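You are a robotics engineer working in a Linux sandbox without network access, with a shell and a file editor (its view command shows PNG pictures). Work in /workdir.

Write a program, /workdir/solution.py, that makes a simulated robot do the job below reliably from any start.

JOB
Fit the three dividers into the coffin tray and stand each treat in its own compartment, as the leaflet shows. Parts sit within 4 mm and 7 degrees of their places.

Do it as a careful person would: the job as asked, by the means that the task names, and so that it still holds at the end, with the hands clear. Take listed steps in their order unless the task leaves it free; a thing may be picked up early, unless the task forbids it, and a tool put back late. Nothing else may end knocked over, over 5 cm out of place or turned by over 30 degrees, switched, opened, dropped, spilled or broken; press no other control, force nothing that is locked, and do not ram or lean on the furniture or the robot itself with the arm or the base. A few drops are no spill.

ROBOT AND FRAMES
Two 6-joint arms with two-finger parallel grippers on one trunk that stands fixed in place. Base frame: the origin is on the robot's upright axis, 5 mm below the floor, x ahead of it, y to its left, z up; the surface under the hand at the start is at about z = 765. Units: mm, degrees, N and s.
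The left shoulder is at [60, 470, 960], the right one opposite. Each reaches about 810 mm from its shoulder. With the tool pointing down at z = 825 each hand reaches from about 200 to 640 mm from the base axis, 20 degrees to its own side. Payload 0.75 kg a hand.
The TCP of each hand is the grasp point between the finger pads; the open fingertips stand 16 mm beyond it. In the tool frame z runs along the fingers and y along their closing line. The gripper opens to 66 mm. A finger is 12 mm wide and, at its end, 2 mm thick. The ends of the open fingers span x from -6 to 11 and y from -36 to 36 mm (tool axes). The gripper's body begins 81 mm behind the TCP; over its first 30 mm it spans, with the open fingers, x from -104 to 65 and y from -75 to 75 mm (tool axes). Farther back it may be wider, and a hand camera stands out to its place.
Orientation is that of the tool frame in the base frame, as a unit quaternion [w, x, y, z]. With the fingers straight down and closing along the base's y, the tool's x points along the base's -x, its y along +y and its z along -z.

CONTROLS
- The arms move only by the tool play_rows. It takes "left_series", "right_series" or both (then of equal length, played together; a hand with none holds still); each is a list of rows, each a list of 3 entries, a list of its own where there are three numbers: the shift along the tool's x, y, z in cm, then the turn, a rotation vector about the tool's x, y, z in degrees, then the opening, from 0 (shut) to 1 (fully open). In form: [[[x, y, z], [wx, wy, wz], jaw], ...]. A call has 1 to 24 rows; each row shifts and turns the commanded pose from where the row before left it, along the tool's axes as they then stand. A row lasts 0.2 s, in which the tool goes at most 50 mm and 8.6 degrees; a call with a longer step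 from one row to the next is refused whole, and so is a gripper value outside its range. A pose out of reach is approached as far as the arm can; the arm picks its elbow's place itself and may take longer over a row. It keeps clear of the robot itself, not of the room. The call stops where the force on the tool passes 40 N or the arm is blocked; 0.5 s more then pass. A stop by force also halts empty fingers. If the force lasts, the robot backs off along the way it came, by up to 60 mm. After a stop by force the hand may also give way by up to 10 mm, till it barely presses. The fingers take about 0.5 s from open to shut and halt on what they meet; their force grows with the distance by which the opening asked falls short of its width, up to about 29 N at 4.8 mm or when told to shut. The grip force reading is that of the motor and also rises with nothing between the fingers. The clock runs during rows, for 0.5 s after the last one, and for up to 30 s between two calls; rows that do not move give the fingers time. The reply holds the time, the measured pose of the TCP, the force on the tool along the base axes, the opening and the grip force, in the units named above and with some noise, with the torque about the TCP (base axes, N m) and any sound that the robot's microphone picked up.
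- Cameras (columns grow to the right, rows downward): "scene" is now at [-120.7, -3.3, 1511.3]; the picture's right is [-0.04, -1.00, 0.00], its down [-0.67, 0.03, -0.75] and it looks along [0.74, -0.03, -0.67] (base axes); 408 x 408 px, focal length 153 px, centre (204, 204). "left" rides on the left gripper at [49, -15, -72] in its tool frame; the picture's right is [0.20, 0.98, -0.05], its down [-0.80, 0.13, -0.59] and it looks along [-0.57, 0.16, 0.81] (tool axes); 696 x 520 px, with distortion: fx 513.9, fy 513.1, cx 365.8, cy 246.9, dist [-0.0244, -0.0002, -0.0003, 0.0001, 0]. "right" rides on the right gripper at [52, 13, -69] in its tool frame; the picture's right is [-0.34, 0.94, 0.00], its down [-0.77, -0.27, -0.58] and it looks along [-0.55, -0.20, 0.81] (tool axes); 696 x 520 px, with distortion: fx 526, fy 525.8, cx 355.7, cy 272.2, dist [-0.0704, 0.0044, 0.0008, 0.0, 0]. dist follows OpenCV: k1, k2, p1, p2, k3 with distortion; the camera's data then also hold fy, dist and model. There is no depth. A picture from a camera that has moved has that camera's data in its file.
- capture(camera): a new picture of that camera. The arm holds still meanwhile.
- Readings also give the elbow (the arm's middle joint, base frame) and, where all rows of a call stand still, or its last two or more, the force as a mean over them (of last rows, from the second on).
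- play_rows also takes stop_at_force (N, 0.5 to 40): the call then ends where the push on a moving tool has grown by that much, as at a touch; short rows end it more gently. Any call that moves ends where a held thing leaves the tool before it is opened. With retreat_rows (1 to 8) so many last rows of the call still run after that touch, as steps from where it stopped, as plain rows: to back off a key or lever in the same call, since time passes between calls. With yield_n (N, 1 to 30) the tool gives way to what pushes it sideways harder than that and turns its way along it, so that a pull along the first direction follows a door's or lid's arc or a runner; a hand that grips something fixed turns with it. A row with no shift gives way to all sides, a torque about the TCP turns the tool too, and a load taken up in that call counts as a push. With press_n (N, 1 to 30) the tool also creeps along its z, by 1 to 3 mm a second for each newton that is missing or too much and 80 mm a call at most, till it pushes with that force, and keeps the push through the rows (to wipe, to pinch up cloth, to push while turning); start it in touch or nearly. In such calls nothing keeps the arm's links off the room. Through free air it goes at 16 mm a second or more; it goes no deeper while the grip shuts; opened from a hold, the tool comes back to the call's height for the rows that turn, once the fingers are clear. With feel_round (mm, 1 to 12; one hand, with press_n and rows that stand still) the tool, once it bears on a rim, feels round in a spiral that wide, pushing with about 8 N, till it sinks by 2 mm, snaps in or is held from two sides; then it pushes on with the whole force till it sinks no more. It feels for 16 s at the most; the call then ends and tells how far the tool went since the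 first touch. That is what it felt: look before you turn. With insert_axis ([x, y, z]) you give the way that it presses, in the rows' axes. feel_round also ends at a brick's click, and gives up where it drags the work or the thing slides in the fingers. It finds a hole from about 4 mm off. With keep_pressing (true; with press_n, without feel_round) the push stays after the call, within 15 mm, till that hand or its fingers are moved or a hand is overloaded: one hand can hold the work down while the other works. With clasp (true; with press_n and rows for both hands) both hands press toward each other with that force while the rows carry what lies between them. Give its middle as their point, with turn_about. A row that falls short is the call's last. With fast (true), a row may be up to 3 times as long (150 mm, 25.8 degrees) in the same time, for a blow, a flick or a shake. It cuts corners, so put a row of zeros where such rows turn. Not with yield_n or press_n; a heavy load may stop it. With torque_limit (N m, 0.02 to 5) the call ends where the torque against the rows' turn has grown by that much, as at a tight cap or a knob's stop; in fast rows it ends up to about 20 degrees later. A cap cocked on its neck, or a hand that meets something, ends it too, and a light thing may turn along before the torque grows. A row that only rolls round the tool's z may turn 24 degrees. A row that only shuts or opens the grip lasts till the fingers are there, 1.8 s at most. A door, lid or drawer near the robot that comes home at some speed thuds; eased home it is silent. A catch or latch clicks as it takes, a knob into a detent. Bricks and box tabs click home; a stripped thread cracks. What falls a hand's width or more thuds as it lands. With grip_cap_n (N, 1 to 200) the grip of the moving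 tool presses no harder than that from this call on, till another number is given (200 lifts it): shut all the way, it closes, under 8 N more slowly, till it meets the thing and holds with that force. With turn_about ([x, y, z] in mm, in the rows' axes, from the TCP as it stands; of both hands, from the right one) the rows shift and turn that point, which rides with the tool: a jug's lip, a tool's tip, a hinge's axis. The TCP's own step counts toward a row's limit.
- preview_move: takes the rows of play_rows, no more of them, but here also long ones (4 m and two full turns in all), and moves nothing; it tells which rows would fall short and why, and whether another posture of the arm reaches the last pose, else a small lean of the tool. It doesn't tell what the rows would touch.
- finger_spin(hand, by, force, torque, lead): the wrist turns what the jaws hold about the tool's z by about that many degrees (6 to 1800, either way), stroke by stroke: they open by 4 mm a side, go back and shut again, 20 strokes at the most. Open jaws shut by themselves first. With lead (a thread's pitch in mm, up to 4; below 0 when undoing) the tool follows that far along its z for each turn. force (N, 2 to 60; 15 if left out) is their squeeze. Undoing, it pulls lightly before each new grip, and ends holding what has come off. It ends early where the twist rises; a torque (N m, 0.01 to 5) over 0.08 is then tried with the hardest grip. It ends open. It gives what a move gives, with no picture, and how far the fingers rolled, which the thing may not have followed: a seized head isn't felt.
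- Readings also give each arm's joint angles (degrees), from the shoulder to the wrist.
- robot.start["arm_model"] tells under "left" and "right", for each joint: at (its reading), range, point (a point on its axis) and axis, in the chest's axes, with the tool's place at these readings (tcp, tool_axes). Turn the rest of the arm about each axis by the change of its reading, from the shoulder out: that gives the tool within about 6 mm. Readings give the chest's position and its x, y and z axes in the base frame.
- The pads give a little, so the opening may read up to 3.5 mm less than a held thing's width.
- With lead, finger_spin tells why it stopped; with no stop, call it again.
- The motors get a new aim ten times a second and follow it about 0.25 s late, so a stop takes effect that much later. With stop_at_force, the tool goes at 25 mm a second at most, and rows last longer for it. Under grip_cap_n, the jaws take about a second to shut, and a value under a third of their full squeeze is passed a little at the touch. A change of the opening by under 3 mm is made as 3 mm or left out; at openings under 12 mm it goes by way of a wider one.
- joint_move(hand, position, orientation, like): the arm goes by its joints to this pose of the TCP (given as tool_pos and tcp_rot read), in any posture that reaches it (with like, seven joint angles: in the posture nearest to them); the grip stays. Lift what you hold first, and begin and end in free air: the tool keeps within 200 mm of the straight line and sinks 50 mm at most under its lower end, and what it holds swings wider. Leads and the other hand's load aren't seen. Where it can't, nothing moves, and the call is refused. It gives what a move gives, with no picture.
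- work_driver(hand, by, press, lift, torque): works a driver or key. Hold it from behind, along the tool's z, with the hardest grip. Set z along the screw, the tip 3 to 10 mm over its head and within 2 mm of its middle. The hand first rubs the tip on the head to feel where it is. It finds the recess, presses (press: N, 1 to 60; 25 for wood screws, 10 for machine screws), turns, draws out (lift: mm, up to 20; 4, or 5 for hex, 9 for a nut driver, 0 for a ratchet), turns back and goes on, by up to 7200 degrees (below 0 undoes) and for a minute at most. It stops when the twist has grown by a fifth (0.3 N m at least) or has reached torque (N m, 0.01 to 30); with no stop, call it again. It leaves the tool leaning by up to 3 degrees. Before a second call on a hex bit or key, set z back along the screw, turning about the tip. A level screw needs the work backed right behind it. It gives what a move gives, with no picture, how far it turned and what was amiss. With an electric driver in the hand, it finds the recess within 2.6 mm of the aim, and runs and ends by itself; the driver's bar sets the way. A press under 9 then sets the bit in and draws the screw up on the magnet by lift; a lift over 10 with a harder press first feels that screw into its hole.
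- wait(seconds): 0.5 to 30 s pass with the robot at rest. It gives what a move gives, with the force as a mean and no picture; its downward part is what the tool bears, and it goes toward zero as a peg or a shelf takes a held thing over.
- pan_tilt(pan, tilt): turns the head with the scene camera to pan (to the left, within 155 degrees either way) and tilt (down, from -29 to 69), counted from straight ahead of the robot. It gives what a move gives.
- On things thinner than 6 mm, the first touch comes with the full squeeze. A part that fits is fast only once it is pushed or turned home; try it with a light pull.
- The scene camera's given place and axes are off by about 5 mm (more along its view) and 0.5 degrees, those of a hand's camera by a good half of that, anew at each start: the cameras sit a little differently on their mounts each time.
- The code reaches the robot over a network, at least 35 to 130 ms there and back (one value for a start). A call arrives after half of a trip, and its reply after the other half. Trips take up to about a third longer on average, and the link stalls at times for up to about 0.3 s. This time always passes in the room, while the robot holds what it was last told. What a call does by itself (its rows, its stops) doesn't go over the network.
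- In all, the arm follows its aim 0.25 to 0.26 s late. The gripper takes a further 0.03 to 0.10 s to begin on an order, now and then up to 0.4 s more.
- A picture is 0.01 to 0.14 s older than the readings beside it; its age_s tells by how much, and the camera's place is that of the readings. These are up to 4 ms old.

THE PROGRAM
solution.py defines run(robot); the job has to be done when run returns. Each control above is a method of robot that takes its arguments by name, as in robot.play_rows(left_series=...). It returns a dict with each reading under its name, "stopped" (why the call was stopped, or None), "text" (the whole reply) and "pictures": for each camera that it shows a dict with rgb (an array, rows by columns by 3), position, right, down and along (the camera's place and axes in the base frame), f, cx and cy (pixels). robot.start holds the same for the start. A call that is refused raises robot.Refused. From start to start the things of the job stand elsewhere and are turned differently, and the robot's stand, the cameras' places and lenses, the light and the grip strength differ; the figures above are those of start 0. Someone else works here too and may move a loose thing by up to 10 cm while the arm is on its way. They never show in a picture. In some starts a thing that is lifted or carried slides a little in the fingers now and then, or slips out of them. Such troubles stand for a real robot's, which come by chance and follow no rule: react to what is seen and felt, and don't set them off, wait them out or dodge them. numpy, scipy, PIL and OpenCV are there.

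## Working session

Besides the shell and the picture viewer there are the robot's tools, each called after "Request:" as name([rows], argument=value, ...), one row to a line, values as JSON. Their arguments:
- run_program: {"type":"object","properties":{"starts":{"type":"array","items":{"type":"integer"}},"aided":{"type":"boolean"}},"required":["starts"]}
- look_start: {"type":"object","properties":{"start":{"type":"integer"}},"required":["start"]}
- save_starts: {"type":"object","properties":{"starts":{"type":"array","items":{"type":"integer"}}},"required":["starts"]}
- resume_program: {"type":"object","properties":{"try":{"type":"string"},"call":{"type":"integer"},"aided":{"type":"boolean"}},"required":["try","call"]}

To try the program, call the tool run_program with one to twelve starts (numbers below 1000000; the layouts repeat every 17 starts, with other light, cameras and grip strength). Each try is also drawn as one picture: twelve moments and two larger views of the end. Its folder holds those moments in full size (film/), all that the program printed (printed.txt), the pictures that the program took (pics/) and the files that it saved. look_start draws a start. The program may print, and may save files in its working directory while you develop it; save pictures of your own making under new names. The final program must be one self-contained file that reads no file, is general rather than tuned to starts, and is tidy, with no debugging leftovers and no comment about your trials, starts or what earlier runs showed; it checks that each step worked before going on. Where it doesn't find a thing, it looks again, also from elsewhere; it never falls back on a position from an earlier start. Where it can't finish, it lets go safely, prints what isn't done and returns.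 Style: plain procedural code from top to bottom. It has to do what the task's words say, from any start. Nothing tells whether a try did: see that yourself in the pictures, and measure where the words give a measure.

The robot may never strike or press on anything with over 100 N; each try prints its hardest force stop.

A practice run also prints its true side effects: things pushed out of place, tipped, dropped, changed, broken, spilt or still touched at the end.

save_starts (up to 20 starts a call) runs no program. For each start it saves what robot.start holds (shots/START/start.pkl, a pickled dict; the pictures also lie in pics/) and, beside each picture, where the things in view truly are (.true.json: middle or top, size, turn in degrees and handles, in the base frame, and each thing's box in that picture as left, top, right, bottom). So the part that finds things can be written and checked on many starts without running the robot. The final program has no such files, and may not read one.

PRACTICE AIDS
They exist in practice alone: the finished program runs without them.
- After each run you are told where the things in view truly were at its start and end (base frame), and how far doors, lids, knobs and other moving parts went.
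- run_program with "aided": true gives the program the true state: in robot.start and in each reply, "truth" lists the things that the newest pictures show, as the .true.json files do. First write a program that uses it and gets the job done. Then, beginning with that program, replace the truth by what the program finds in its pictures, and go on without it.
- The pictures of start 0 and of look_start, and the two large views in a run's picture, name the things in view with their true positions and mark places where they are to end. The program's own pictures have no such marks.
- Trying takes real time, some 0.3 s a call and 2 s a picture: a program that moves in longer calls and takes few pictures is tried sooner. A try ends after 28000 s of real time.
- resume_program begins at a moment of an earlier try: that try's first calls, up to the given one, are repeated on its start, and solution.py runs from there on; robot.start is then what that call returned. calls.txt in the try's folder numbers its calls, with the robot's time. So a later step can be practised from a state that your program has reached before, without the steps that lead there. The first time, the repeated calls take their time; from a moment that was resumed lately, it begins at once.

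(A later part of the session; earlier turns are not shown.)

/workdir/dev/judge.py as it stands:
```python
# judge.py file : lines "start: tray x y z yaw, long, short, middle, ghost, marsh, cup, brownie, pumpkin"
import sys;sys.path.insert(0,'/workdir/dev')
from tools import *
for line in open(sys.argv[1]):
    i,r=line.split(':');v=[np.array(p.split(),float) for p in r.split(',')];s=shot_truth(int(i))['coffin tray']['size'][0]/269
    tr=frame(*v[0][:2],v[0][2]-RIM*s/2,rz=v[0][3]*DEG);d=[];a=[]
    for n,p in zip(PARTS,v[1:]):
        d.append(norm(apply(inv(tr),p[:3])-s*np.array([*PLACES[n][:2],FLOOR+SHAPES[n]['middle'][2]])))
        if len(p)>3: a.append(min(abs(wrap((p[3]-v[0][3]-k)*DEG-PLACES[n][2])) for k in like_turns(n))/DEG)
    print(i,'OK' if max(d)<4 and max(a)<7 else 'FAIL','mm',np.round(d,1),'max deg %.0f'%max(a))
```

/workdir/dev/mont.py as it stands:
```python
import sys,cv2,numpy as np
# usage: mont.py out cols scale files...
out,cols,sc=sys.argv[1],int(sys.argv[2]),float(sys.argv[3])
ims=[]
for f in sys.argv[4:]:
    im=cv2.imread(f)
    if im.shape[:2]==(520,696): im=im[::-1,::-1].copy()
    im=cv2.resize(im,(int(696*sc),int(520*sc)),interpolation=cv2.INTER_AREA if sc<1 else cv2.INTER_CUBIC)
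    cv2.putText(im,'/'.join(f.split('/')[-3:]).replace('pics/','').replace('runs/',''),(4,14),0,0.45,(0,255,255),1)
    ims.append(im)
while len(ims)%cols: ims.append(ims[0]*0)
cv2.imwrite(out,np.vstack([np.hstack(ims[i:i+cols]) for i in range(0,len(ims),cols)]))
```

Request:
run_program(starts=[93,94,95,96,97,98,99,100,101,102,103,104])

```text
start 93: the program ran to its end; ended at 830 s after 480 calls; force stops 0; side effects: none; picture: runs/032_start93/film.png
truly, at the start (base frame, mm): coffin tray middle [471.0, -39.0, 771.0], turned -92.0 degrees; long cross divider middle [489.0, 179.0, 775.0], turned 159.0 degrees; short cross divider middle [519.0, 256.0, 775.0], turned 159.0 degrees; middle divider middle [504.0, 218.0, 775.0], turned 159.0 degrees; meringue ghost middle [547.0, -279.0, 788.0], turned 39.0 degrees; lime marshmallow middle [541.0, -339.0, 781.0], turned 174.0 degrees; mini cupcake middle [374.0, -311.0, 786.0], turned -104.0 degrees; cobweb brownie middle [478.0, -289.0, 778.0], turned -70.0 degrees; pumpkin cake middle [393.0, -263.0, 783.0], turned 177.0 degrees; white serving slab middle [466.0, -285.0, 759.0], turned -97.0 degrees; divider holder middle [504.0, 218.0, 762.0], turned -111.0 degrees; sweets board leaflet middle [723.0, -205.0, 880.0], turned -93.0 degrees
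truly, at the end (base frame, mm): coffin tray middle [470.0, -42.0, 771.0], turned -93.0 degrees; long cross divider middle [473.0, 9.0, 778.0], turned 177.0 degrees; short cross divider middle [468.0, -81.0, 778.0], turned -3.0 degrees; middle divider middle [471.0, -7.0, 778.0], turned -92.0 degrees; meringue ghost middle [503.0, 42.0, 788.0], turned -94.0 degrees; lime marshmallow middle [446.0, 43.0, 781.0], turned -131.0 degrees; mini cupcake middle [501.0, -36.0, 787.0], turned 150.0 degrees; cobweb brownie middle [441.0, -36.0, 778.0], turned 33.0 degrees; pumpkin cake middle [465.0, -125.0, 783.0], turned 174.0 degrees; white serving slab middle [466.0, -285.0, 759.0], turned -97.0 degrees; pizza box lid middle [579.0, 545.0, 791.0], turned to -0.0 degrees (shut 0.0, open 125.0); pizza box middle [564.0, 546.0, 773.0], turned 88.0 degrees; divider holder middle [504.0, 218.0, 762.0], turned -111.0 degrees
truly, parts that move: pizza box lid turns from 0 (shut) to 125 (open) degrees: -0 at the start, -0 to -0 on the way, -0 at the end; straw box flap turns from 0 (shut) to 88 (open) degrees: 0 at the start, 0 to 0 on the way, 0 at the end
All dividers and treats are in place.

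start 94: the program ran to its end; ended at 871 s after 506 calls; force stops 0; side effects: none; picture: runs/032_start94/film.png
truly, at the start (base frame, mm): coffin tray middle [457.0, -81.0, 783.0], turned -99.0 degrees; long cross divider middle [514.0, 121.0, 787.0], turned -171.0 degrees; short cross divider middle [502.0, 204.0, 787.0], turned 10.0 degrees; middle divider middle [508.0, 162.0, 787.0], turned -171.0 degrees; meringue ghost middle [460.0, -330.0, 800.0], turned 12.0 degrees; lime marshmallow middle [343.0, -244.0, 793.0], turned 48.0 degrees; mini cupcake middle [362.0, -333.0, 798.0], turned 135.0 degrees; cobweb brownie middle [400.0, -295.0, 790.0], turned 77.0 degrees; pumpkin cake middle [476.0, -257.0, 795.0], turned 32.0 degrees; divider holder middle [508.0, 162.0, 774.0], turned -81.0 degrees; white serving slab middle [413.0, -302.0, 771.0], turned -95.0 degrees; sweets board leaflet middle [664.0, -229.0, 907.0], turned -93.0 degrees; flask cap middle [698.0, 266.0, 987.0], turned 37.0 degrees
truly, at the end (base frame, mm): coffin tray middle [456.0, -81.0, 783.0], turned -100.0 degrees; long cross divider middle [466.0, -30.0, 790.0], turned 170.0 degrees; short cross divider middle [449.0, -120.0, 790.0], turned -10.0 degrees; middle divider middle [463.0, -45.0, 790.0], turned -100.0 degrees; meringue ghost middle [502.0, -1.0, 800.0], turned -100.0 degrees; lime marshmallow middle [442.0, 9.0, 793.0], turned -22.0 degrees; mini cupcake middle [489.0, -81.0, 799.0], turned -55.0 degrees; cobweb brownie middle [428.0, -72.0, 790.0], turned -83.0 degrees; pumpkin cake middle [440.0, -164.0, 795.0], turned -113.0 degrees; white serving slab middle [413.0, -302.0, 771.0], turned -95.0 degrees; pizza box lid middle [520.0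, 523.0, 803.0], turned to -0.0 degrees (shut 0.0, open 125.0); pizza box middle [504.0, 523.0, 786.0], turned 89.0 degrees; divider holder middle [508.0, 164.0, 774.0], turned -81.0 degrees
truly, parts that move: pizza box lid turns from 0 (shut) to 125 (open) degrees: -0 at the start, -0 to -0 on the way, -0 at the end; straw box flap turns from 0 (shut) to 88 (open) degrees: 0 at the start, 0 to 0 on the way, 0 at the end
All dividers and treats are in place.

start 95: the program ran to its end; ended at 729 s after 428 calls; force stops 0; side effects: none; picture: runs/032_start95/film.png
truly, at the start (base frame, mm): coffin tray middle [487.0, 73.0, 784.0], turned -87.0 degrees; long cross divider middle [557.0, 293.0, 789.0], turned -175.0 degrees; short cross divider middle [550.0, 379.0, 789.0], turned -175.0 degrees; middle divider middle [554.0, 336.0, 789.0], turned -175.0 degrees; meringue ghost middle [511.0, -238.0, 801.0], turned -84.0 degrees; lime marshmallow middle [386.0, -135.0, 794.0], turned 65.0 degrees; mini cupcake middle [522.0, -168.0, 800.0], turned -135.0 degrees; cobweb brownie middle [465.0, -209.0, 791.0], turned -111.0 degrees; pumpkin cake middle [367.0, -236.0, 796.0], turned 29.0 degrees; white serving slab middle [456.0, -192.0, 772.0], turned -96.0 degrees; divider holder middle [554.0, 336.0, 775.0], turned -85.0 degrees
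truly, at the end (base frame, mm): coffin tray middle [484.0, 75.0, 784.0], turned -88.0 degrees; long cross divider middle [482.0, 128.0, 792.0], turned -178.0 degrees; short cross divider middle [485.0, 33.0, 792.0], turned -178.0 degrees; middle divider middle [483.0, 112.0, 792.0], turned -88.0 degrees; meringue ghost middle [511.0, 165.0, 802.0], turned -88.0 degrees; lime marshmallow middle [450.0, 163.0, 795.0], turned 113.0 degrees; mini cupcake middle [517.0, 81.0, 801.0], turned -58.0 degrees; cobweb brownie middle [453.0, 79.0, 792.0], turned 178.0 degrees; pumpkin cake middle [488.0, -11.0, 797.0], turned 92.0 degrees; divider holder middle [554.0, 336.0, 775.0], turned -86.0 degrees; pizza box lid middle [563.0, 660.0, 808.0], turned to -0.0 degrees (shut 0.0, open 125.0); pizza box middle [545.0, 660.0, 789.0], turned 91.0 degrees; white serving slab middle [456.0, -192.0, 772.0], turned -96.0 degrees
truly, parts that move: pizza box lid turns from 0 (shut) to 125 (open) degrees: -0 at the start, -0 to -0 on the way, -0 at the end; straw box flap turns from 0 (shut) to 88 (open) degrees: 0 at the start, 0 to 0 on the way, 0 at the end
All dividers and treats are in place.

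start 96: the program ran to its end; ended at 593 s after 371 calls; force stops 0; side effects: none; picture: runs/032_start96/film.png
truly, at the start (base frame, mm): coffin tray middle [368.0, 14.0, 773.0], turned -99.0 degrees; long cross divider middle [416.0, -269.0, 777.0], turned -165.0 degrees; short cross divider middle [394.0, -188.0, 777.0], turned -165.0 degrees; middle divider middle [405.0, -229.0, 777.0], turned -165.0 degrees; meringue ghost middle [570.0, 349.0, 790.0], turned -16.0 degrees; lime marshmallow middle [560.0, 261.0, 783.0], turned -151.0 degrees; mini cupcake middle [526.0, 191.0, 789.0], turned 23.0 degrees; cobweb brownie middle [486.0, 231.0, 780.0], turned -46.0 degrees; pumpkin cake middle [644.0, 308.0, 785.0], turned 131.0 degrees; divider holder middle [405.0, -229.0, 763.0], turned -75.0 degrees; white serving slab middle [558.0, 275.0, 761.0], turned -42.0 degrees; sweets board leaflet middle [655.0, -103.0, 881.0], turned -88.0 degrees; flask cap middle [702.0, 389.0, 977.0], turned 63.0 degrees; black flask middle [702.0, 389.0, 870.0], turned 63.0 degrees; pizza box lid middle [448.0, 633.0, 794.0], turned to -0.0 degrees (shut 0.0, open 125.0)
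truly, at the end (base frame, mm): coffin tray middle [370.0, 16.0, 773.0], turned -99.0 degrees; long cross divider middle [379.0, 67.0, 780.0], turned 171.0 degrees; short cross divider middle [363.0, -24.0, 780.0], turned 171.0 degrees; middle divider middle [376.0, 52.0, 780.0], turned -100.0 degrees; meringue ghost middle [413.0, 97.0, 790.0], turned -99.0 degrees; lime marshmallow middle [354.0, 107.0, 783.0], turned 109.0 degrees; mini cupcake middle [400.0, 16.0, 789.0], turned 15.0 degrees; cobweb brownie middle [341.0, 26.0, 780.0], turned -115.0 degrees; pumpkin cake middle [357.0, -68.0, 785.0], turned 62.0 degrees; pizza box lid middle [448.0, 633.0, 794.0], turned to -0.0 degrees (shut 0.0, open 125.0); pizza box middle [432.0, 632.0, 776.0], turned 93.0 degrees; divider holder middle [405.0, -230.0, 763.0], turned -75.0 degrees; white serving slab middle [558.0, 275.0, 761.0], turned -42.0 degrees; flask cap middle [702.0, 389.0, 977.0], turned 63.0 degrees
truly, parts that move: pizza box lid turns from 0 (shut) to 125 (open) degrees: -0 at the start, -0 to -0 on the way, -0 at the end; straw box flap turns from 0 (shut) to 88 (open) degrees: 0 at the start, 0 to 0 on the way, 0 at the end
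All dividers and treats are in place.

start 97: the program ran to its end; ended at 835 s after 494 calls; force stops 0; side effects: none; picture: runs/032_start97/film.png
truly, at the start (base frame, mm): coffin tray middle [563.0, -16.0, 779.0], turned -107.0 degrees; long cross divider middle [529.0, 194.0, 784.0], turned 157.0 degrees; short cross divider middle [563.0, 274.0, 784.0], turned 157.0 degrees; middle divider middle [546.0, 234.0, 784.0], turned 157.0 degrees; meringue ghost middle [480.0, -335.0, 796.0], turned -173.0 degrees; lime marshmallow middle [369.0, -218.0, 788.0], turned 103.0 degrees; mini cupcake middle [530.0, -258.0, 794.0], turned -3.0 degrees; cobweb brownie middle [451.0, -271.0, 785.0], turned -107.0 degrees; pumpkin cake middle [368.0, -281.0, 790.0], turned 56.0 degrees; white serving slab middle [432.0, -278.0, 766.0], turned -103.0 degrees; divider holder middle [546.0, 234.0, 769.0], turned -113.0 degrees; sweets board leaflet middle [744.0, -215.0, 895.0], turned -103.0 degrees
truly, at the end (base frame, mm): coffin tray middle [530.0, -78.0, 779.0], turned -105.0 degrees; long cross divider middle [543.0, -26.0, 787.0], turned 165.0 degrees; short cross divider middle [519.0, -118.0, 787.0], turned -15.0 degrees; middle divider middle [538.0, -41.0, 787.0], turned -105.0 degrees; meringue ghost middle [584.0, 1.0, 797.0], turned -106.0 degrees; lime marshmallow middle [523.0, 18.0, 790.0], turned 178.0 degrees; mini cupcake middle [563.0, -81.0, 796.0], turned -76.0 degrees; cobweb brownie middle [500.0, -65.0, 787.0], turned -80.0 degrees; pumpkin cake middle [508.0, -165.0, 792.0], turned -169.0 degrees; white serving slab middle [432.0, -277.0, 766.0], turned -103.0 degrees; divider holder middle [546.0, 234.0,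 769.0], turned -113.0 degrees
truly, parts that move: pizza box lid turns from 0 (shut) to 125 (open) degrees: -0 at the start, -0 to -0 on the way, -0 at the end; straw box flap turns from 0 (shut) to 88 (open) degrees: 0 at the start, 0 to 0 on the way, 0 at the end
All dividers and treats are in place.

start 98: the program ran to its end; ended at 830 s after 506 calls; force stops 0; side effects: none; picture: runs/032_start98/film.png
truly, at the start (base frame, mm): coffin tray middle [544.0, 13.0, 786.0], turned -74.0 degrees; long cross divider middle [438.0, 213.0, 791.0], turned 159.0 degrees; short cross divider middle [471.0, 297.0, 791.0], turned 159.0 degrees; middle divider middle [454.0, 255.0, 791.0], turned 159.0 degrees; meringue ghost middle [511.0, -194.0, 803.0], turned -174.0 degrees; lime marshmallow middle [661.0, -261.0, 795.0], turned -44.0 degrees; mini cupcake middle [569.0, -242.0, 801.0], turned -100.0 degrees; cobweb brownie middle [637.0, -179.0, 792.0], turned 80.0 degrees; pumpkin cake middle [510.0, -264.0, 798.0], turned -59.0 degrees; white serving slab middle [584.0, -229.0, 772.0], turned -91.0 degrees; divider holder middle [454.0, 255.0, 776.0], turned -111.0 degrees
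truly, at the end (base frame, mm): coffin tray middle [505.0, -3.0, 786.0], turned -74.0 degrees; long cross divider middle [490.0, 51.0, 794.0], turned 16.0 degrees; short cross divider middle [516.0, -44.0, 794.0], turned 16.0 degrees; middle divider middle [494.0, 35.0, 794.0], turned -74.0 degrees; meringue ghost middle [511.0, 96.0, 805.0], turned -76.0 degrees; lime marshmallow middle [448.0, 79.0, 798.0], turned -17.0 degrees; mini cupcake middle [535.0, 11.0, 804.0], turned -159.0 degrees; cobweb brownie middle [472.0, -7.0, 794.0], turned 77.0 degrees; pumpkin cake middle [529.0, -90.0, 800.0], turned -118.0 degrees; pizza box lid middle [459.0, 610.0, 805.0], turned to -0.0 degrees (shut 0.0, open 125.0); pizza box middle [444.0, 606.0, 788.0], turned 104.0 degrees; divider holder middle [455.0, 255.0, 776.0], turned -111.0 degrees
truly, parts that move: pizza box lid turns from 0 (shut) to 125 (open) degrees: -0 at the start, -0 to -0 on the way, -0 at the end; straw box flap turns from 0 (shut) to 88 (open) degrees: 0 at the start, 0 to 0 on the way, 0 at the end
All dividers and treats are in place.

start 99: the program ran to its end; ended at 819 s after 487 calls; force stops 0; side effects: none; picture: runs/032_start99/film.png
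truly, at the start (base frame, mm): coffin tray middle [574.0, -24.0, 783.0], turned -81.0 degrees; long cross divider middle [503.0, 169.0, 788.0], turned -177.0 degrees; short cross divider middle [484.0, 258.0, 788.0], turned -177.0 degrees; middle divider middle [500.0, 214.0, 788.0], turned -177.0 degrees; meringue ghost middle [637.0, -317.0, 800.0], turned 84.0 degrees; lime marshmallow middle [510.0, -354.0, 793.0], turned -61.0 degrees; mini cupcake middle [650.0, -252.0, 799.0], turned 167.0 degrees; cobweb brownie middle [591.0, -280.0, 790.0], turned 98.0 degrees; pumpkin cake middle [512.0, -265.0, 795.0], turned -127.0 degrees; white serving slab middle [574.0, -298.0, 770.0], turned -83.0 degrees; divider holder middle [500.0, 214.0, 773.0], turned -87.0 degrees
truly, at the end (base frame, mm): coffin tray middle [538.0, -30.0, 783.0], turned -81.0 degrees; long cross divider middle [529.0, 25.0, 792.0], turned -171.0 degrees; short cross divider middle [544.0, -72.0, 792.0], turned 9.0 degrees; middle divider middle [532.0, 9.0, 792.0], turned -81.0 degrees; meringue ghost middle [556.0, 67.0, 802.0], turned -81.0 degrees; lime marshmallow middle [494.0, 56.0, 795.0], turned 52.0 degrees; mini cupcake middle [569.0, -21.0, 801.0], turned 147.0 degrees; cobweb brownie middle [506.0, -29.0, 792.0], turned 46.0 degrees; pumpkin cake middle [552.0, -120.0, 797.0], turned -154.0 degrees; pizza box lid middle [465.0, 566.0, 804.0], turned to -0.0 degrees (shut 0.0, open 125.0); pizza box middle [450.0, 562.0, 786.0], turned 105.0 degrees; white serving slab middle [574.0, -298.0, 770.0], turned -83.0 degrees; divider holder middle [500.0, 214.0, 773.0], turned -87.0 degrees
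truly, parts that move: pizza box lid turns from 0 (shut) to 125 (open) degrees: -0 at the start, -0 to -0 on the way, -0 at the end; straw box flap turns from 0 (shut) to 88 (open) degrees: 0 at the start, 0 to 0 on the way, 0 at the end
All dividers and treats are in place.

start 100: the program ran to its end; ended at 739 s after 448 calls; force stops 0; side effects: none; picture: runs/032_start100/film.png
truly, at the start (base frame, mm): coffin tray middle [472.0, -125.0, 777.0], turned -87.0 degrees; long cross divider middle [482.0, 53.0, 781.0], turned -171.0 degrees; short cross divider middle [469.0, 139.0, 781.0], turned -171.0 degrees; middle divider middle [475.0, 96.0, 781.0], turned -171.0 degrees; meringue ghost middle [479.0, -325.0, 793.0], turned -99.0 degrees; lime marshmallow middle [346.0, -374.0, 786.0], turned -3.0 degrees; mini cupcake middle [379.0, -306.0, 792.0], turned 99.0 degrees; cobweb brownie middle [406.0, -369.0, 783.0], turned 104.0 degrees; pumpkin cake middle [468.0, -398.0, 788.0], turned 15.0 degrees; divider holder middle [475.0, 96.0, 767.0], turned -81.0 degrees; white serving slab middle [425.0, -362.0, 763.0], turned -100.0 degrees; sweets board leaflet middle [724.0, -226.0, 903.0], turned -94.0 degrees
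truly, at the end (base frame, mm): coffin tray middle [472.0, -125.0, 777.0], turned -88.0 degrees; long cross divider middle [470.0, -70.0, 784.0], turned -178.0 degrees; short cross divider middle [474.0, -166.0, 784.0], turned -178.0 degrees; middle divider middle [471.0, -86.0, 784.0], turned -88.0 degrees; meringue ghost middle [499.0, -35.0, 795.0], turned -89.0 degrees; lime marshmallow middle [437.0, -36.0, 788.0], turned 143.0 degrees; mini cupcake middle [504.0, -117.0, 793.0], turned -34.0 degrees; cobweb brownie middle [441.0, -122.0, 784.0], turned 90.0 degrees; pumpkin cake middle [476.0, -213.0, 790.0], turned -73.0 degrees; white serving slab middle [425.0, -362.0, 763.0], turned -100.0 degrees; pizza box lid middle [592.0, 459.0, 796.0], turned to -0.0 degrees (shut 0.0, open 125.0); pizza box middle [576.0, 460.0, 778.0], turned 88.0 degrees
truly, parts that move: pizza box lid turns from 0 (shut) to 125 (open) degrees: -0 at the start, -0 to -0 on the way, -0 at the end; straw box flap turns from 0 (shut) to 88 (open) degrees: 0 at the start, 0 to 0 on the way, 0 at the end
All dividers and treats are in place.

start 101: the program ran to its end; ended at 896 s after 527 calls; force stops 0; side effects: none; picture: runs/032_start101/film.png
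truly, at the start (base frame, mm): coffin tray middle [515.0, -9.0, 777.0], turned -104.0 degrees; long cross divider middle [507.0, 166.0, 781.0], turned 166.0 degrees; short cross divider middle [528.0, 248.0, 781.0], turned 166.0 degrees; middle divider middle [518.0, 207.0, 781.0], turned 166.0 degrees; meringue ghost middle [521.0, -298.0, 793.0], turned 50.0 degrees; lime marshmallow middle [443.0, -224.0, 786.0], turned -18.0 degrees; mini cupcake middle [543.0, -202.0, 791.0], turned -51.0 degrees; cobweb brownie middle [395.0, -205.0, 783.0], turned -101.0 degrees; pumpkin cake middle [374.0, -291.0, 788.0], turned -50.0 degrees; white serving slab middle [450.0, -244.0, 764.0], turned -98.0 degrees; divider holder middle [518.0, 207.0, 767.0], turned -104.0 degrees; sweets board leaflet middle [742.0, -234.0, 901.0], turned -98.0 degrees
truly, at the end (base frame, mm): coffin tray middle [513.0, -13.0, 777.0], turned -104.0 degrees; long cross divider middle [524.0, 38.0, 784.0], turned 166.0 degrees; short cross divider middle [503.0, -52.0, 784.0], turned -14.0 degrees; middle divider middle [520.0, 23.0, 784.0], turned -103.0 degrees; meringue ghost middle [561.0, 64.0, 794.0], turned -104.0 degrees; lime marshmallow middle [504.0, 79.0, 787.0], turned 15.0 degrees; mini cupcake middle [544.0, -16.0, 793.0], turned -19.0 degrees; cobweb brownie middle [484.0, -1.0, 784.0], turned -175.0 degrees; pumpkin cake middle [492.0, -96.0, 789.0], turned 12.0 degrees; white serving slab middle [450.0, -244.0, 764.0], turned -98.0 degrees; divider holder middle [518.0, 206.0, 767.0], turned -105.0 degrees
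truly, parts that move: pizza box lid turns from 0 (shut) to 125 (open) degrees: -0 at the start, -0 to -0 on the way, -0 at the end; straw box flap turns from 0 (shut) to 88 (open) degrees: 0 at the start, 0 to 0 on the way, 0 at the end
All dividers and treats are in place.

start 102: the program ran to its end; ended at 684 s after 417 calls; force stops 0; side effects: none; picture: runs/032_start102/film.png
truly, at the start (base frame, mm): coffin tray middle [409.0, 60.0, 782.0], turned -84.0 degrees; long cross divider middle [399.0, 330.0, 786.0], turned 151.0 degrees; short cross divider middle [440.0, 403.0, 786.0], turned 151.0 degrees; middle divider middle [420.0, 366.0, 786.0], turned 151.0 degrees; meringue ghost middle [365.0, -226.0, 798.0], turned -66.0 degrees; lime marshmallow middle [371.0, -160.0, 791.0], turned -81.0 degrees; mini cupcake middle [508.0, -235.0, 797.0], turned 86.0 degrees; cobweb brownie middle [416.0, -225.0, 788.0], turned -94.0 degrees; pumpkin cake middle [494.0, -142.0, 793.0], turned 84.0 degrees; white serving slab middle [425.0, -205.0, 769.0], turned -83.0 degrees; sweets board leaflet middle [681.0, -83.0, 892.0], turned -89.0 degrees; divider holder middle [420.0, 366.0, 772.0], turned -119.0 degrees
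truly, at the end (base frame, mm): coffin tray middle [407.0, 68.0, 782.0], turned -85.0 degrees; long cross divider middle [401.0, 120.0, 789.0], turned 5.0 degrees; short cross divider middle [410.0, 29.0, 789.0], turned -175.0 degrees; middle divider middle [402.0, 105.0, 789.0], turned -85.0 degrees; meringue ghost middle [429.0, 158.0, 799.0], turned -84.0 degrees; lime marshmallow middle [371.0, 151.0, 792.0], turned -32.0 degrees; mini cupcake middle [437.0, 76.0, 797.0], turned 122.0 degrees; cobweb brownie middle [376.0, 70.0, 789.0], turned -29.0 degrees; pumpkin cake middle [414.0, -16.0, 794.0], turned -165.0 degrees; divider holder middle [419.0, 366.0, 772.0], turned -119.0 degrees; pizza box lid middle [491.0, 657.0, 804.0], turned to -0.0 degrees (shut 0.0, open 125.0); pizza box middle [474.0, 656.0, 785.0], turned 92.0 degrees; white serving slab middle [425.0, -205.0, 769.0], turned -83.0 degrees; flask cap middle [708.0, 391.0, 986.0], turned 79.0 degrees
truly, parts that move: pizza box lid turns from 0 (shut) to 125 (open) degrees: -0 at the start, -0 to -0 on the way, -0 at the end; straw box flap turns from 0 (shut) to 88 (open) degrees: 0 at the start, 0 to 0 on the way, 0 at the end
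All dividers and treats are in place.

start 103: the program ran to its end; ended at 741 s after 441 calls; force stops 0; side effects: none; picture: runs/032_start103/film.png
truly, at the start (base frame, mm): coffin tray middle [468.0, -138.0, 774.0], turned -69.0 degrees; long cross divider middle [469.0, -422.0, 778.0], turned 160.0 degrees; short cross divider middle [485.0, -343.0, 778.0], turned 160.0 degrees; middle divider middle [471.0, -380.0, 778.0], turned 160.0 degrees; meringue ghost middle [553.0, 84.0, 790.0], turned -81.0 degrees; lime marshmallow middle [424.0, 108.0, 784.0], turned 169.0 degrees; mini cupcake middle [420.0, 50.0, 789.0], turned -84.0 degrees; cobweb brownie middle [554.0, 158.0, 781.0], turned -71.0 degrees; pumpkin cake middle [488.0, 108.0, 786.0], turned 17.0 degrees; white serving slab middle [481.0, 110.0, 762.0], turned -77.0 degrees; divider holder middle [471.0, -380.0, 765.0], turned -110.0 degrees
truly, at the end (base frame, mm): coffin tray middle [471.0, -143.0, 774.0], turned -70.0 degrees; long cross divider middle [455.0, -96.0, 781.0], turned -160.0 degrees; short cross divider middle [485.0, -178.0, 781.0], turned 20.0 degrees; middle divider middle [460.0, -109.0, 781.0], turned -70.0 degrees; meringue ghost middle [468.0, -57.0, 790.0], turned -69.0 degrees; lime marshmallow middle [416.0, -77.0, 784.0], turned -127.0 degrees; mini cupcake middle [495.0, -127.0, 789.0], turned -123.0 degrees; cobweb brownie middle [443.0, -148.0, 781.0], turned -79.0 degrees; pumpkin cake middle [499.0, -217.0, 786.0], turned -51.0 degrees; divider holder middle [471.0, -381.0, 765.0], turned -110.0 degrees; pizza box lid middle [598.0, 453.0, 796.0], turned to -0.0 degrees (shut 0.0, open 125.0); pizza box middle [582.0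, 453.0, 778.0], turned 87.0 degrees
truly, parts that move: pizza box lid turns from 0 (shut) to 125 (open) degrees: -0 at the start, -0 to -0 on the way, -0 at the end; straw box flap turns from 0 (shut) to 88 (open) degrees: 0 at the start, 0 to 0 on the way, 0 at the end
All dividers and treats are in place.

start 104: the program ran to its end; ended at 782 s after 494 calls; force stops 0; side effects: none; picture: runs/032_start104/film.png
truly, at the start (base frame, mm): coffin tray middle [547.0, -45.0, 769.0], turned -79.0 degrees; long cross divider middle [524.0, -280.0, 774.0], turned -160.0 degrees; short cross divider middle [554.0, -365.0, 774.0], turned 20.0 degrees; middle divider middle [539.0, -322.0, 774.0], turned 20.0 degrees; meringue ghost middle [521.0, 283.0, 787.0], turned -30.0 degrees; lime marshmallow middle [585.0, 235.0, 779.0], turned 96.0 degrees; mini cupcake middle [527.0, 190.0, 785.0], turned -8.0 degrees; cobweb brownie middle [653.0, 230.0, 776.0], turned 27.0 degrees; pumpkin cake middle [650.0, 292.0, 781.0], turned -51.0 degrees; white serving slab middle [590.0, 245.0, 756.0], turned 97.0 degrees; divider holder middle [539.0, -322.0, 759.0], turned 110.0 degrees; flask cap middle [812.0, 278.0, 972.0], turned 103.0 degrees; pizza box lid middle [594.0, 538.0, 792.0], turned to -0.0 degrees (shut 0.0, open 125.0)
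truly, at the end (base frame, mm): coffin tray middle [547.0, -48.0, 769.0], turned -79.0 degrees; long cross divider middle [538.0, 6.0, 777.0], turned -169.0 degrees; short cross divider middle [556.0, -91.0, 777.0], turned 11.0 degrees; middle divider middle [541.0, -11.0, 777.0], turned -79.0 degrees; meringue ghost middle [561.0, 47.0, 788.0], turned -79.0 degrees; lime marshmallow middle [500.0, 36.0, 780.0], turned 61.0 degrees; mini cupcake middle [579.0, -36.0, 786.0], turned -122.0 degrees; cobweb brownie middle [514.0, -49.0, 777.0], turned -23.0 degrees; pumpkin cake middle [565.0, -136.0, 782.0], turned -87.0 degrees; divider holder middle [539.0, -323.0, 759.0], turned 110.0 degrees; pizza box lid middle [594.0, 538.0, 792.0], turned to -0.0 degrees (shut 0.0, open 125.0); pizza box middle [576.0, 537.0, 773.0], turned 92.0 degrees
truly, parts that move: pizza box lid turns from 0 (shut) to 125 (open) degrees: -0 at the start, -0 to -0 on the way, -0 at the end; straw box flap turns from 0 (shut) to 88 (open) degrees: 0 at the start, 0 to 0 on the way, 0 at the end
All dividers and treats are in place.
```

```bash
cd /workdir && cat > runs/032.txt <<'E'
93: 470 -42 771 -93,473 9 778 177,468 -81 778 -3,471 -7 778 -92,503 42 788 -94,446 43 781,501 -36 787,441 -36 778,465 -125 783
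94: 456 -81 783 -100,466 -30 790 170,449 -120 790 -10,463 -45 790 -100,502 -1 800 -100,442 9 793,489 -81 799,428 -72 790,440 -164 795
95: 484 75 784 -88,482 128 792 -178,485 33 792 -178,483 112 792 -88,511 165 802 -88,450 163 795,517 81 801,453 79 792,488 -11 797
96: 370 16 773 -99,379 67 780 171,363 -24 780 171,376 52 780 -100,413 97 790 -99,354 107 783,400 16 789,341 26 780,357 -68 785
97: 530 -78 779 -105,543 -26 787 165,519 -118 787 -15,538 -41 787 -105,584 1 797 -106,523 18 790,563 -81 796,500 -65 787,508 -165 792
98: 505 -3 786 -74,490 51 794 16,516 -44 794 16,494 35 794 -74,511 96 805 -76,448 79 798,535 11 804,472 -7 794,529 -90 800
99: 538 -30 783 -81,529 25 792 -171,544 -72 792 9,532 9 792 -81,556 67 802 -81,494 56 795,569 -21 801,506 -29 792,552 -120 797
100: 472 -125 777 -88,470 -70 784 -178,474 -166 784 -178,471 -86 784 -88,499 -35 795 -89,437 -36 788,504 -117 793,441 -122 784,476 -213 790
101: 513 -13 777 -104,524 38 784 166,503 -52 784 -14,520 23 784 -103,561 64 794 -104,504 79 787,544 -16 793,484 -1 784,492 -96 789
102: 407 68 782 -85,401 120 789 5,410 29 789 -175,402 105 789 -85,429 158 799 -84,371 151 792,437 76 797,376 70 789,414 -16 794
103: 471 -143 774 -70,455 -96 781 -160,485 -178 781 20,460 -109 781 -70,468 -57 790 -69,416 -77 784,495 -127 789,443 -148 781,499 -217 786
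104: 547 -48 769 -79,538 6 777 -169,556 -91 777 11,541 -11 777 -79,561 47 788 -79,500 36 780,579 -36 786,514 -49 777,565 -136 782
E
python3 dev/judge.py runs/032.txt; for s in $(seq 93 104); do echo $s $(ls runs/032_start$s/pics | grep scene.png | tail -n +3); done
```

```text
93 OK mm [0.7 0.7 1.1 1.  1.8 2.8 1.2 0.9] max deg 1
94 OK mm [1.2 0.8 1.3 2.  0.9 2.1 1.9 1.6] max deg 0
95 OK mm [0.5 0.9 0.3 0.7 0.4 1.6 0.8 1.4] max deg 0
96 OK mm [1.3 1.1 0.9 1.  1.  1.3 1.2 1. ] max deg 1
97 OK mm [1.  0.3 1.9 1.  1.  0.9 0.5 2.2] max deg 1
98 OK mm [0.6 1.  1.  1.2 1.4 0.5 0.5 1.1] max deg 2
99 OK mm [0.8 1.1 1.2 1.2 2.1 1.6 1.7 0.7] max deg 0
100 OK mm [1.5 1.3 2.1 1.3 1.1 2.1 1.8 1.1] max deg 1
101 OK mm [1.8 0.8 2.2 2.  1.6 0.5 1.  1.4] max deg 1
102 OK mm [1.7 1.1 2.4 1.6 1.4 1.4 0.9 0.9] max deg 1
103 OK mm [1.1 1.3 2.1 1.9 1.7 2.5 1.2 1.4] max deg 1
104 OK mm [1.7 1.4 1.5 1.9 2.  1.1 0.4 1.2] max deg 0
93
94 267_scene.png
95
96
97 071_scene.png
98
99
100
101 238_scene.png
102
103
104
```

```bash
cd /workdir && f(){ ls runs/032_start$1/pics/*.png | awk -F/ -v a=$2 -v b=$3 '{n=substr($NF,1,3)+0; if(n>=a&&n<=b) print}'; }
f 94 215 272 | wc -l; f 97 5 100 | wc -l; f 101 190 243 | wc -l
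python3 dev/mont.py v/a.png 5 0.42 $(f 97 5 100)
python3 dev/mont.py v/b.png 5 0.42 $(f 94 215 272 | tail -15) $(f 101 180 243 | tail -15)
```

```text
14
23
14
```

View /workdir/v/a.png

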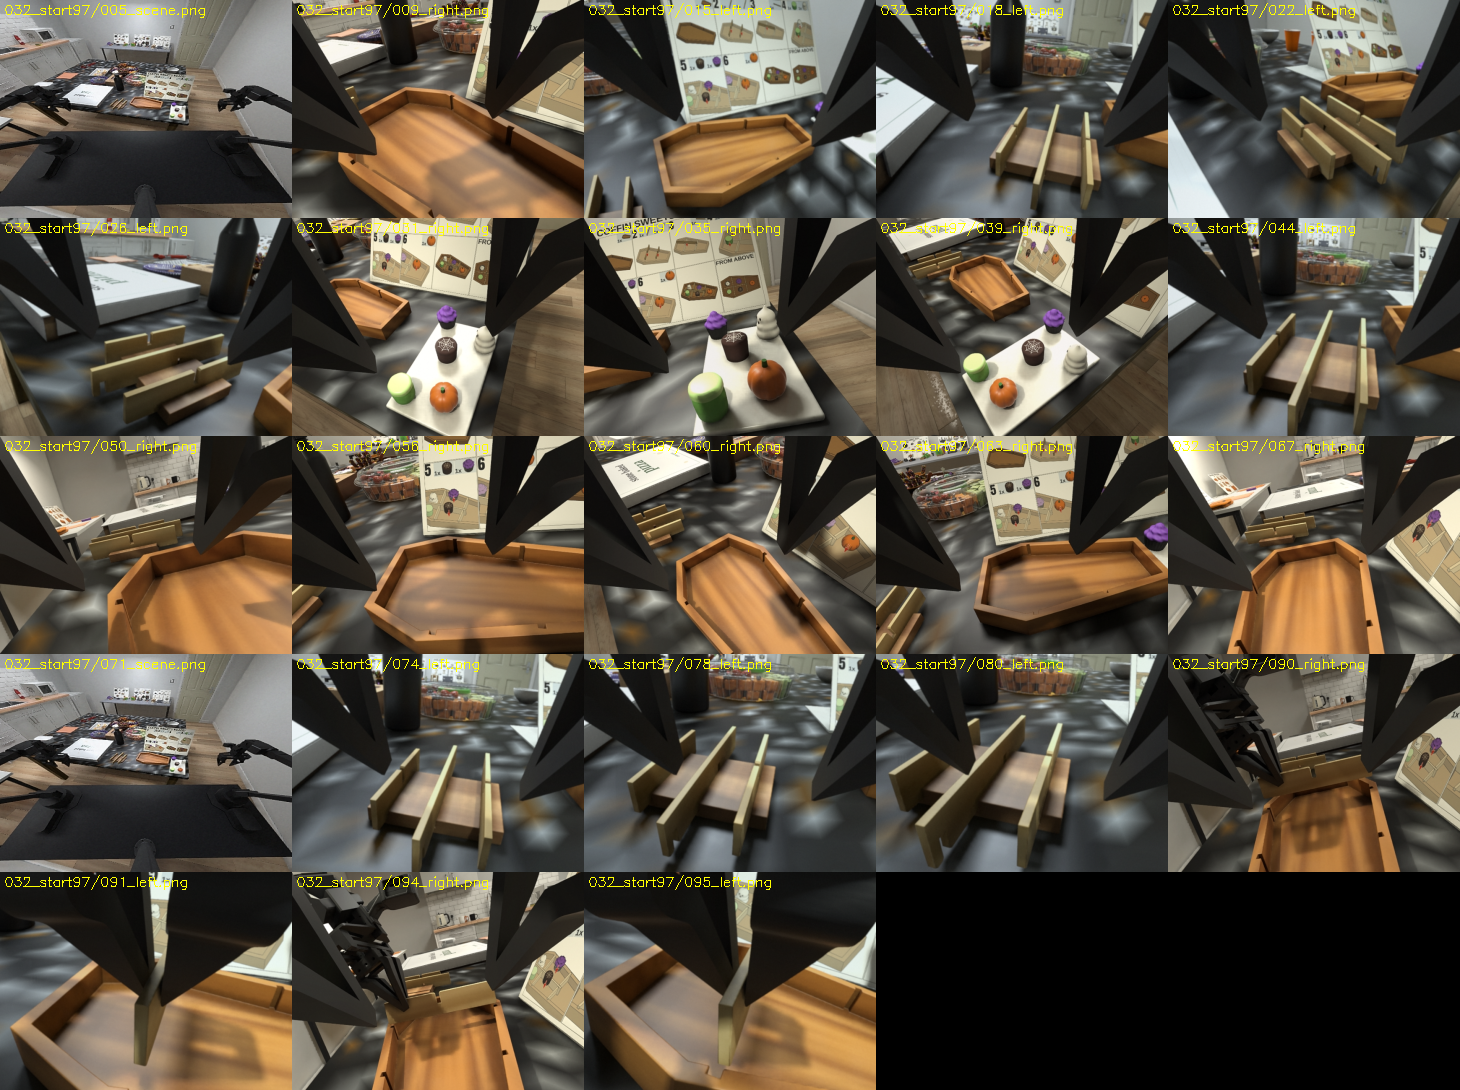

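View /workdir/v/b.png

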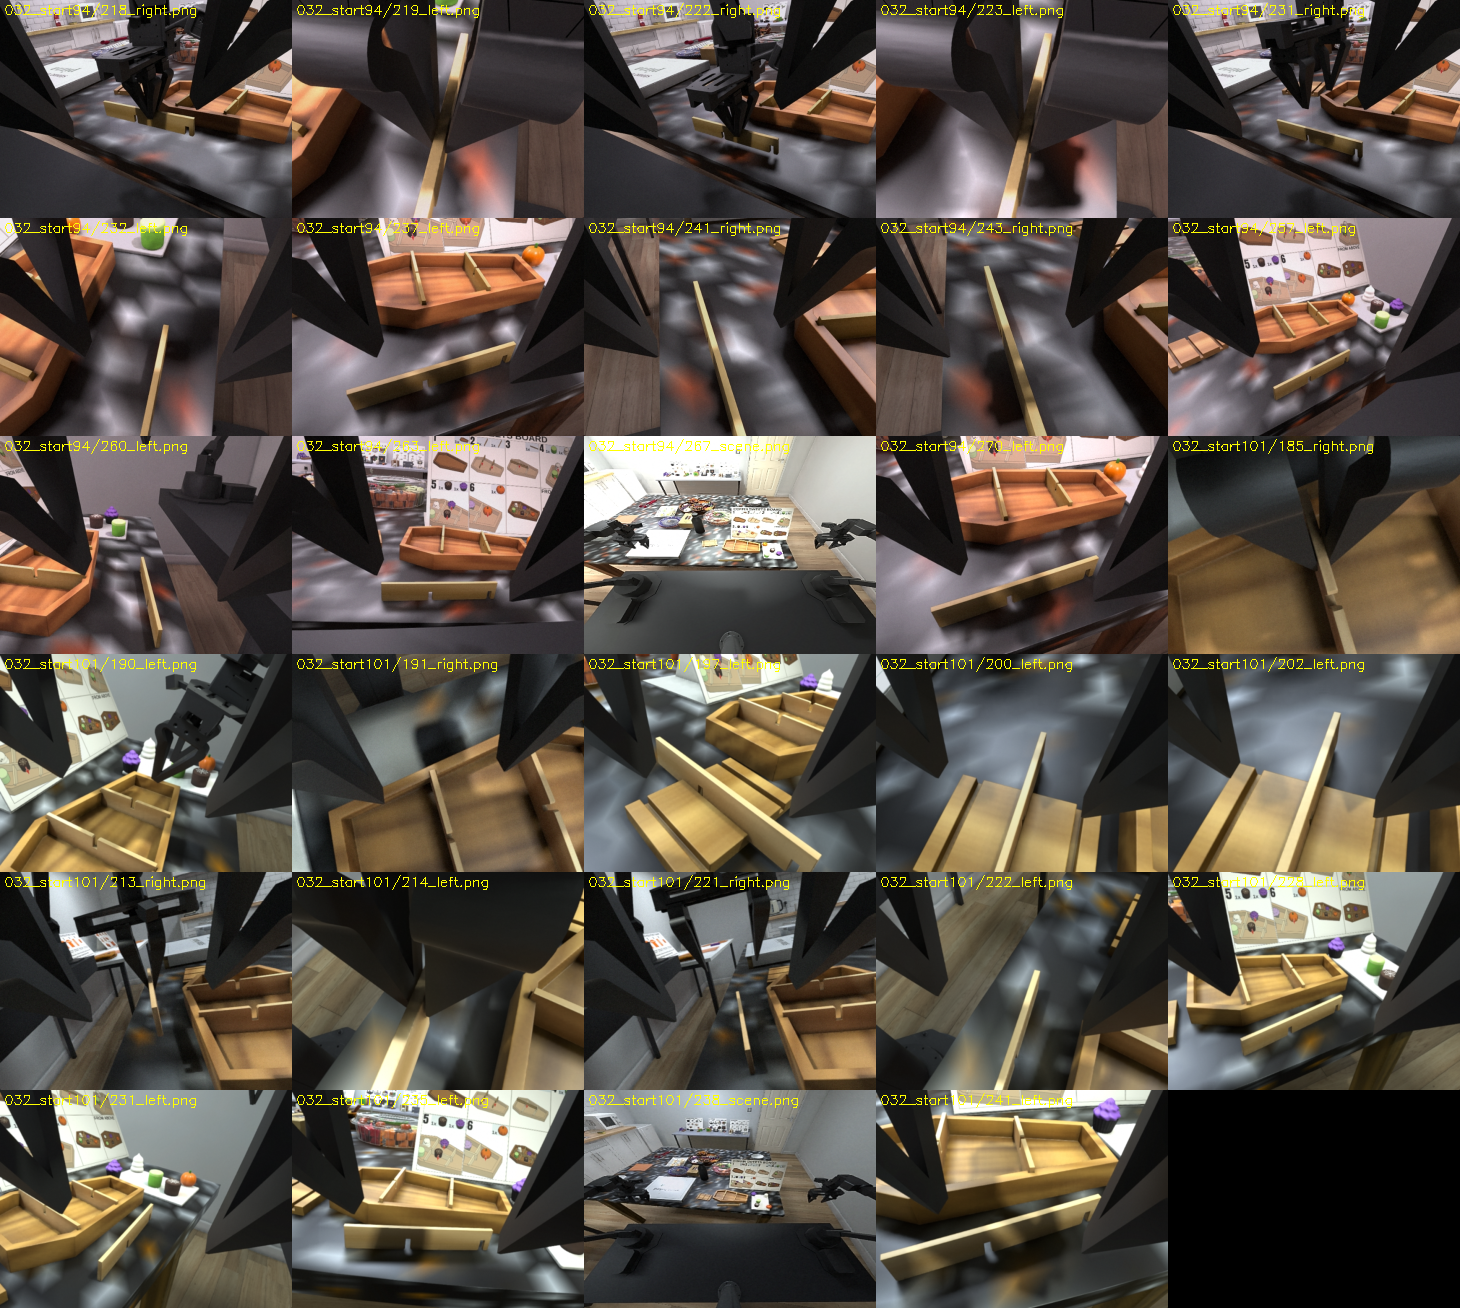

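```bash
cd /workdir && md5sum solution.py && python3 - <<'E'
import os
for s,a,b in ((94,236,262),(101,196,232),(97,43,62)):
    d=f'runs/032_start{s}'
    pics=sorted(f for f in os.listdir(d+'/pics') if f.endswith('png') and not f.startswith('000'))
    k=0;cur=0;out=[]
    for l in open(d+'/calls.txt'):
        l=l.strip()
        if l.endswith('capture'):
            cur=int(pics[k][:3]);l+=' '+pics[k];k+=1
        if a<=cur<=b: out.append(l.replace(' s play_rows','').replace(' s capture',''))
    print(s,' | '.join(out))
E
python3 dev/mont.py v/a.png 3 0.7 runs/032_start101/pics/{213_right,221_right,222_left}.png runs/032_start94/pics/{237_left,243_right,270_left}.png
```

```text
1d171f65710b1b3ab65f9bc28ab60154  solution.py
94 204 341.2 237_left.png | 205 346.7 | 206 351.5 | 207 352.5 | 208 352.5 241_right.png | 209 354.2 | 210 354.3 243_right.png | 211 355.6 | 212 357.6 | 213 358.6 | 214 360.2 | 215 361.6 | 216 363.4 | 217 366.8 | 218 368.1 | 219 372.7 | 220 376.9 | 221 377.9 | 222 378.0 257_left.png | 223 382.3 | 224 383.3 | 225 383.3 260_left.png | 226 389.0 | 227 389.9
101 168 289.3 197_left.png | 169 293.9 | 170 294.8 | 171 294.8 200_left.png | 172 296.7 | 173 296.8 202_left.png | 174 298.2 | 175 300.2 | 176 301.8 | 177 303.3 | 178 308.8 | 179 312.3 | 180 318.1 | 181 319.1 | 182 319.1 213_right.png | 183 319.2 214_left.png | 184 321.3 | 185 325.8 | 186 327.0 | 187 328.3 | 188 331.7 | 189 333.0 | 190 333.1 221_right.png | 191 333.2 222_left.png | 192 338.6 | 193 344.3 | 194 346.9 | 195 347.8 | 196 347.9 228_left.png | 197 350.9 | 198 351.9 | 199 351.9 231_left.png | 200 356.4 | 201 357.3
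97 34 88.8 044_left.png | 35 94.2 | 36 99.5 | 37 100.5 | 38 100.6 050_right.png | 39 104.4 | 40 105.4 | 41 109.7 | 42 110.7 | 43 110.8 056_right.png | 44 114.1 | 45 115.1 | 46 115.2 060_right.png | 47 119.1 | 48 120.1
```

View /workdir/v/a.png

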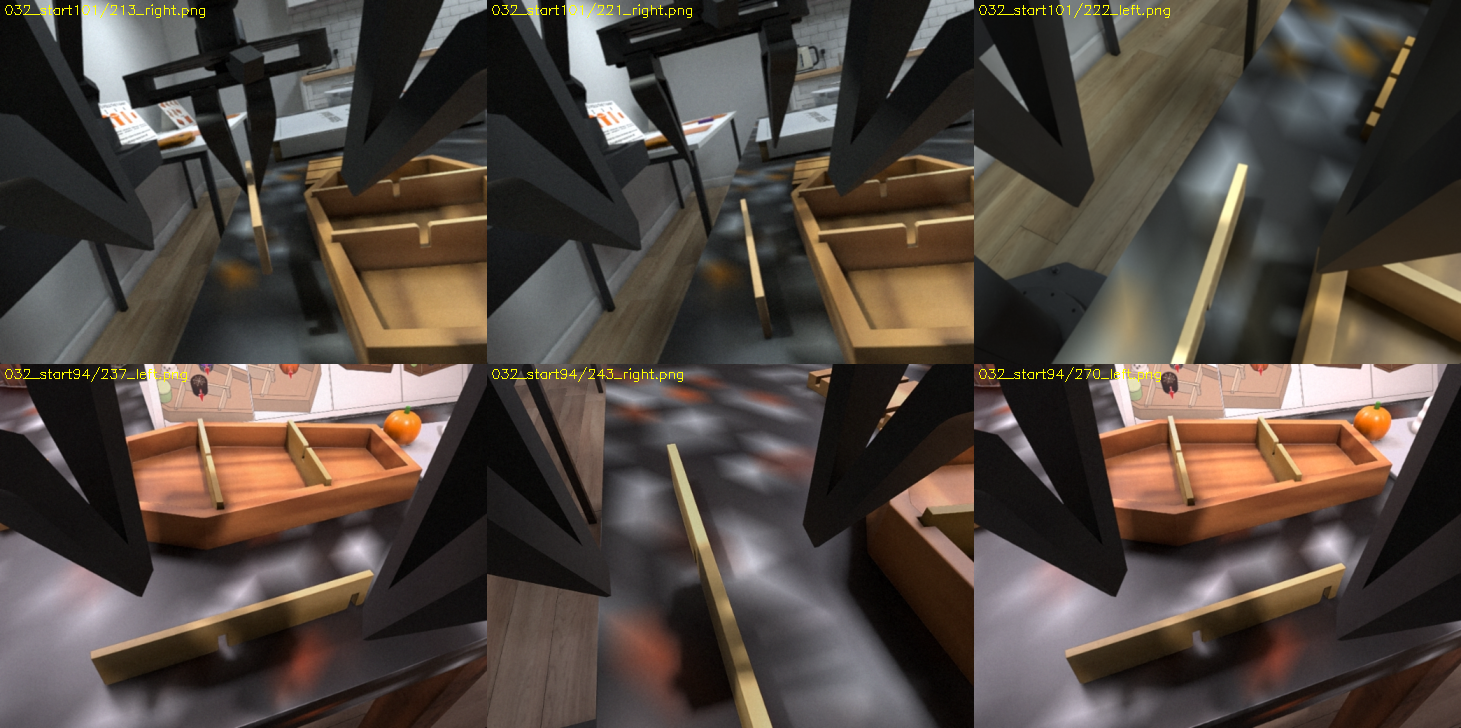

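```bash
cd /workdir && cmp solution.py runs/032_start104/solution.py && cmp solution.py runs/030_start81/solution.py && echo "same file as in both batches"; python3 -m py_compile solution.py && echo compiles; grep -nE "open\(|pickle|json|truth|imread|imwrite|np\.(load|save)|TODO|debug|start [0-9]" solution.py; grep -nE "^(import|from) |print\(" solution.py
```

```text
same file as in both batches
compiles
8:from itertools import product
10:import cv2
11:import numpy as np
12:from numpy.linalg import inv, norm
13:from scipy.spatial import ConvexHull
14:from scipy.spatial.transform import Rotation
2089:        print("The robot refused a call:", refusal)
2095:    print("Not in place: " + ", ".join(undone) if undone else "All dividers and treats are in place.")
```

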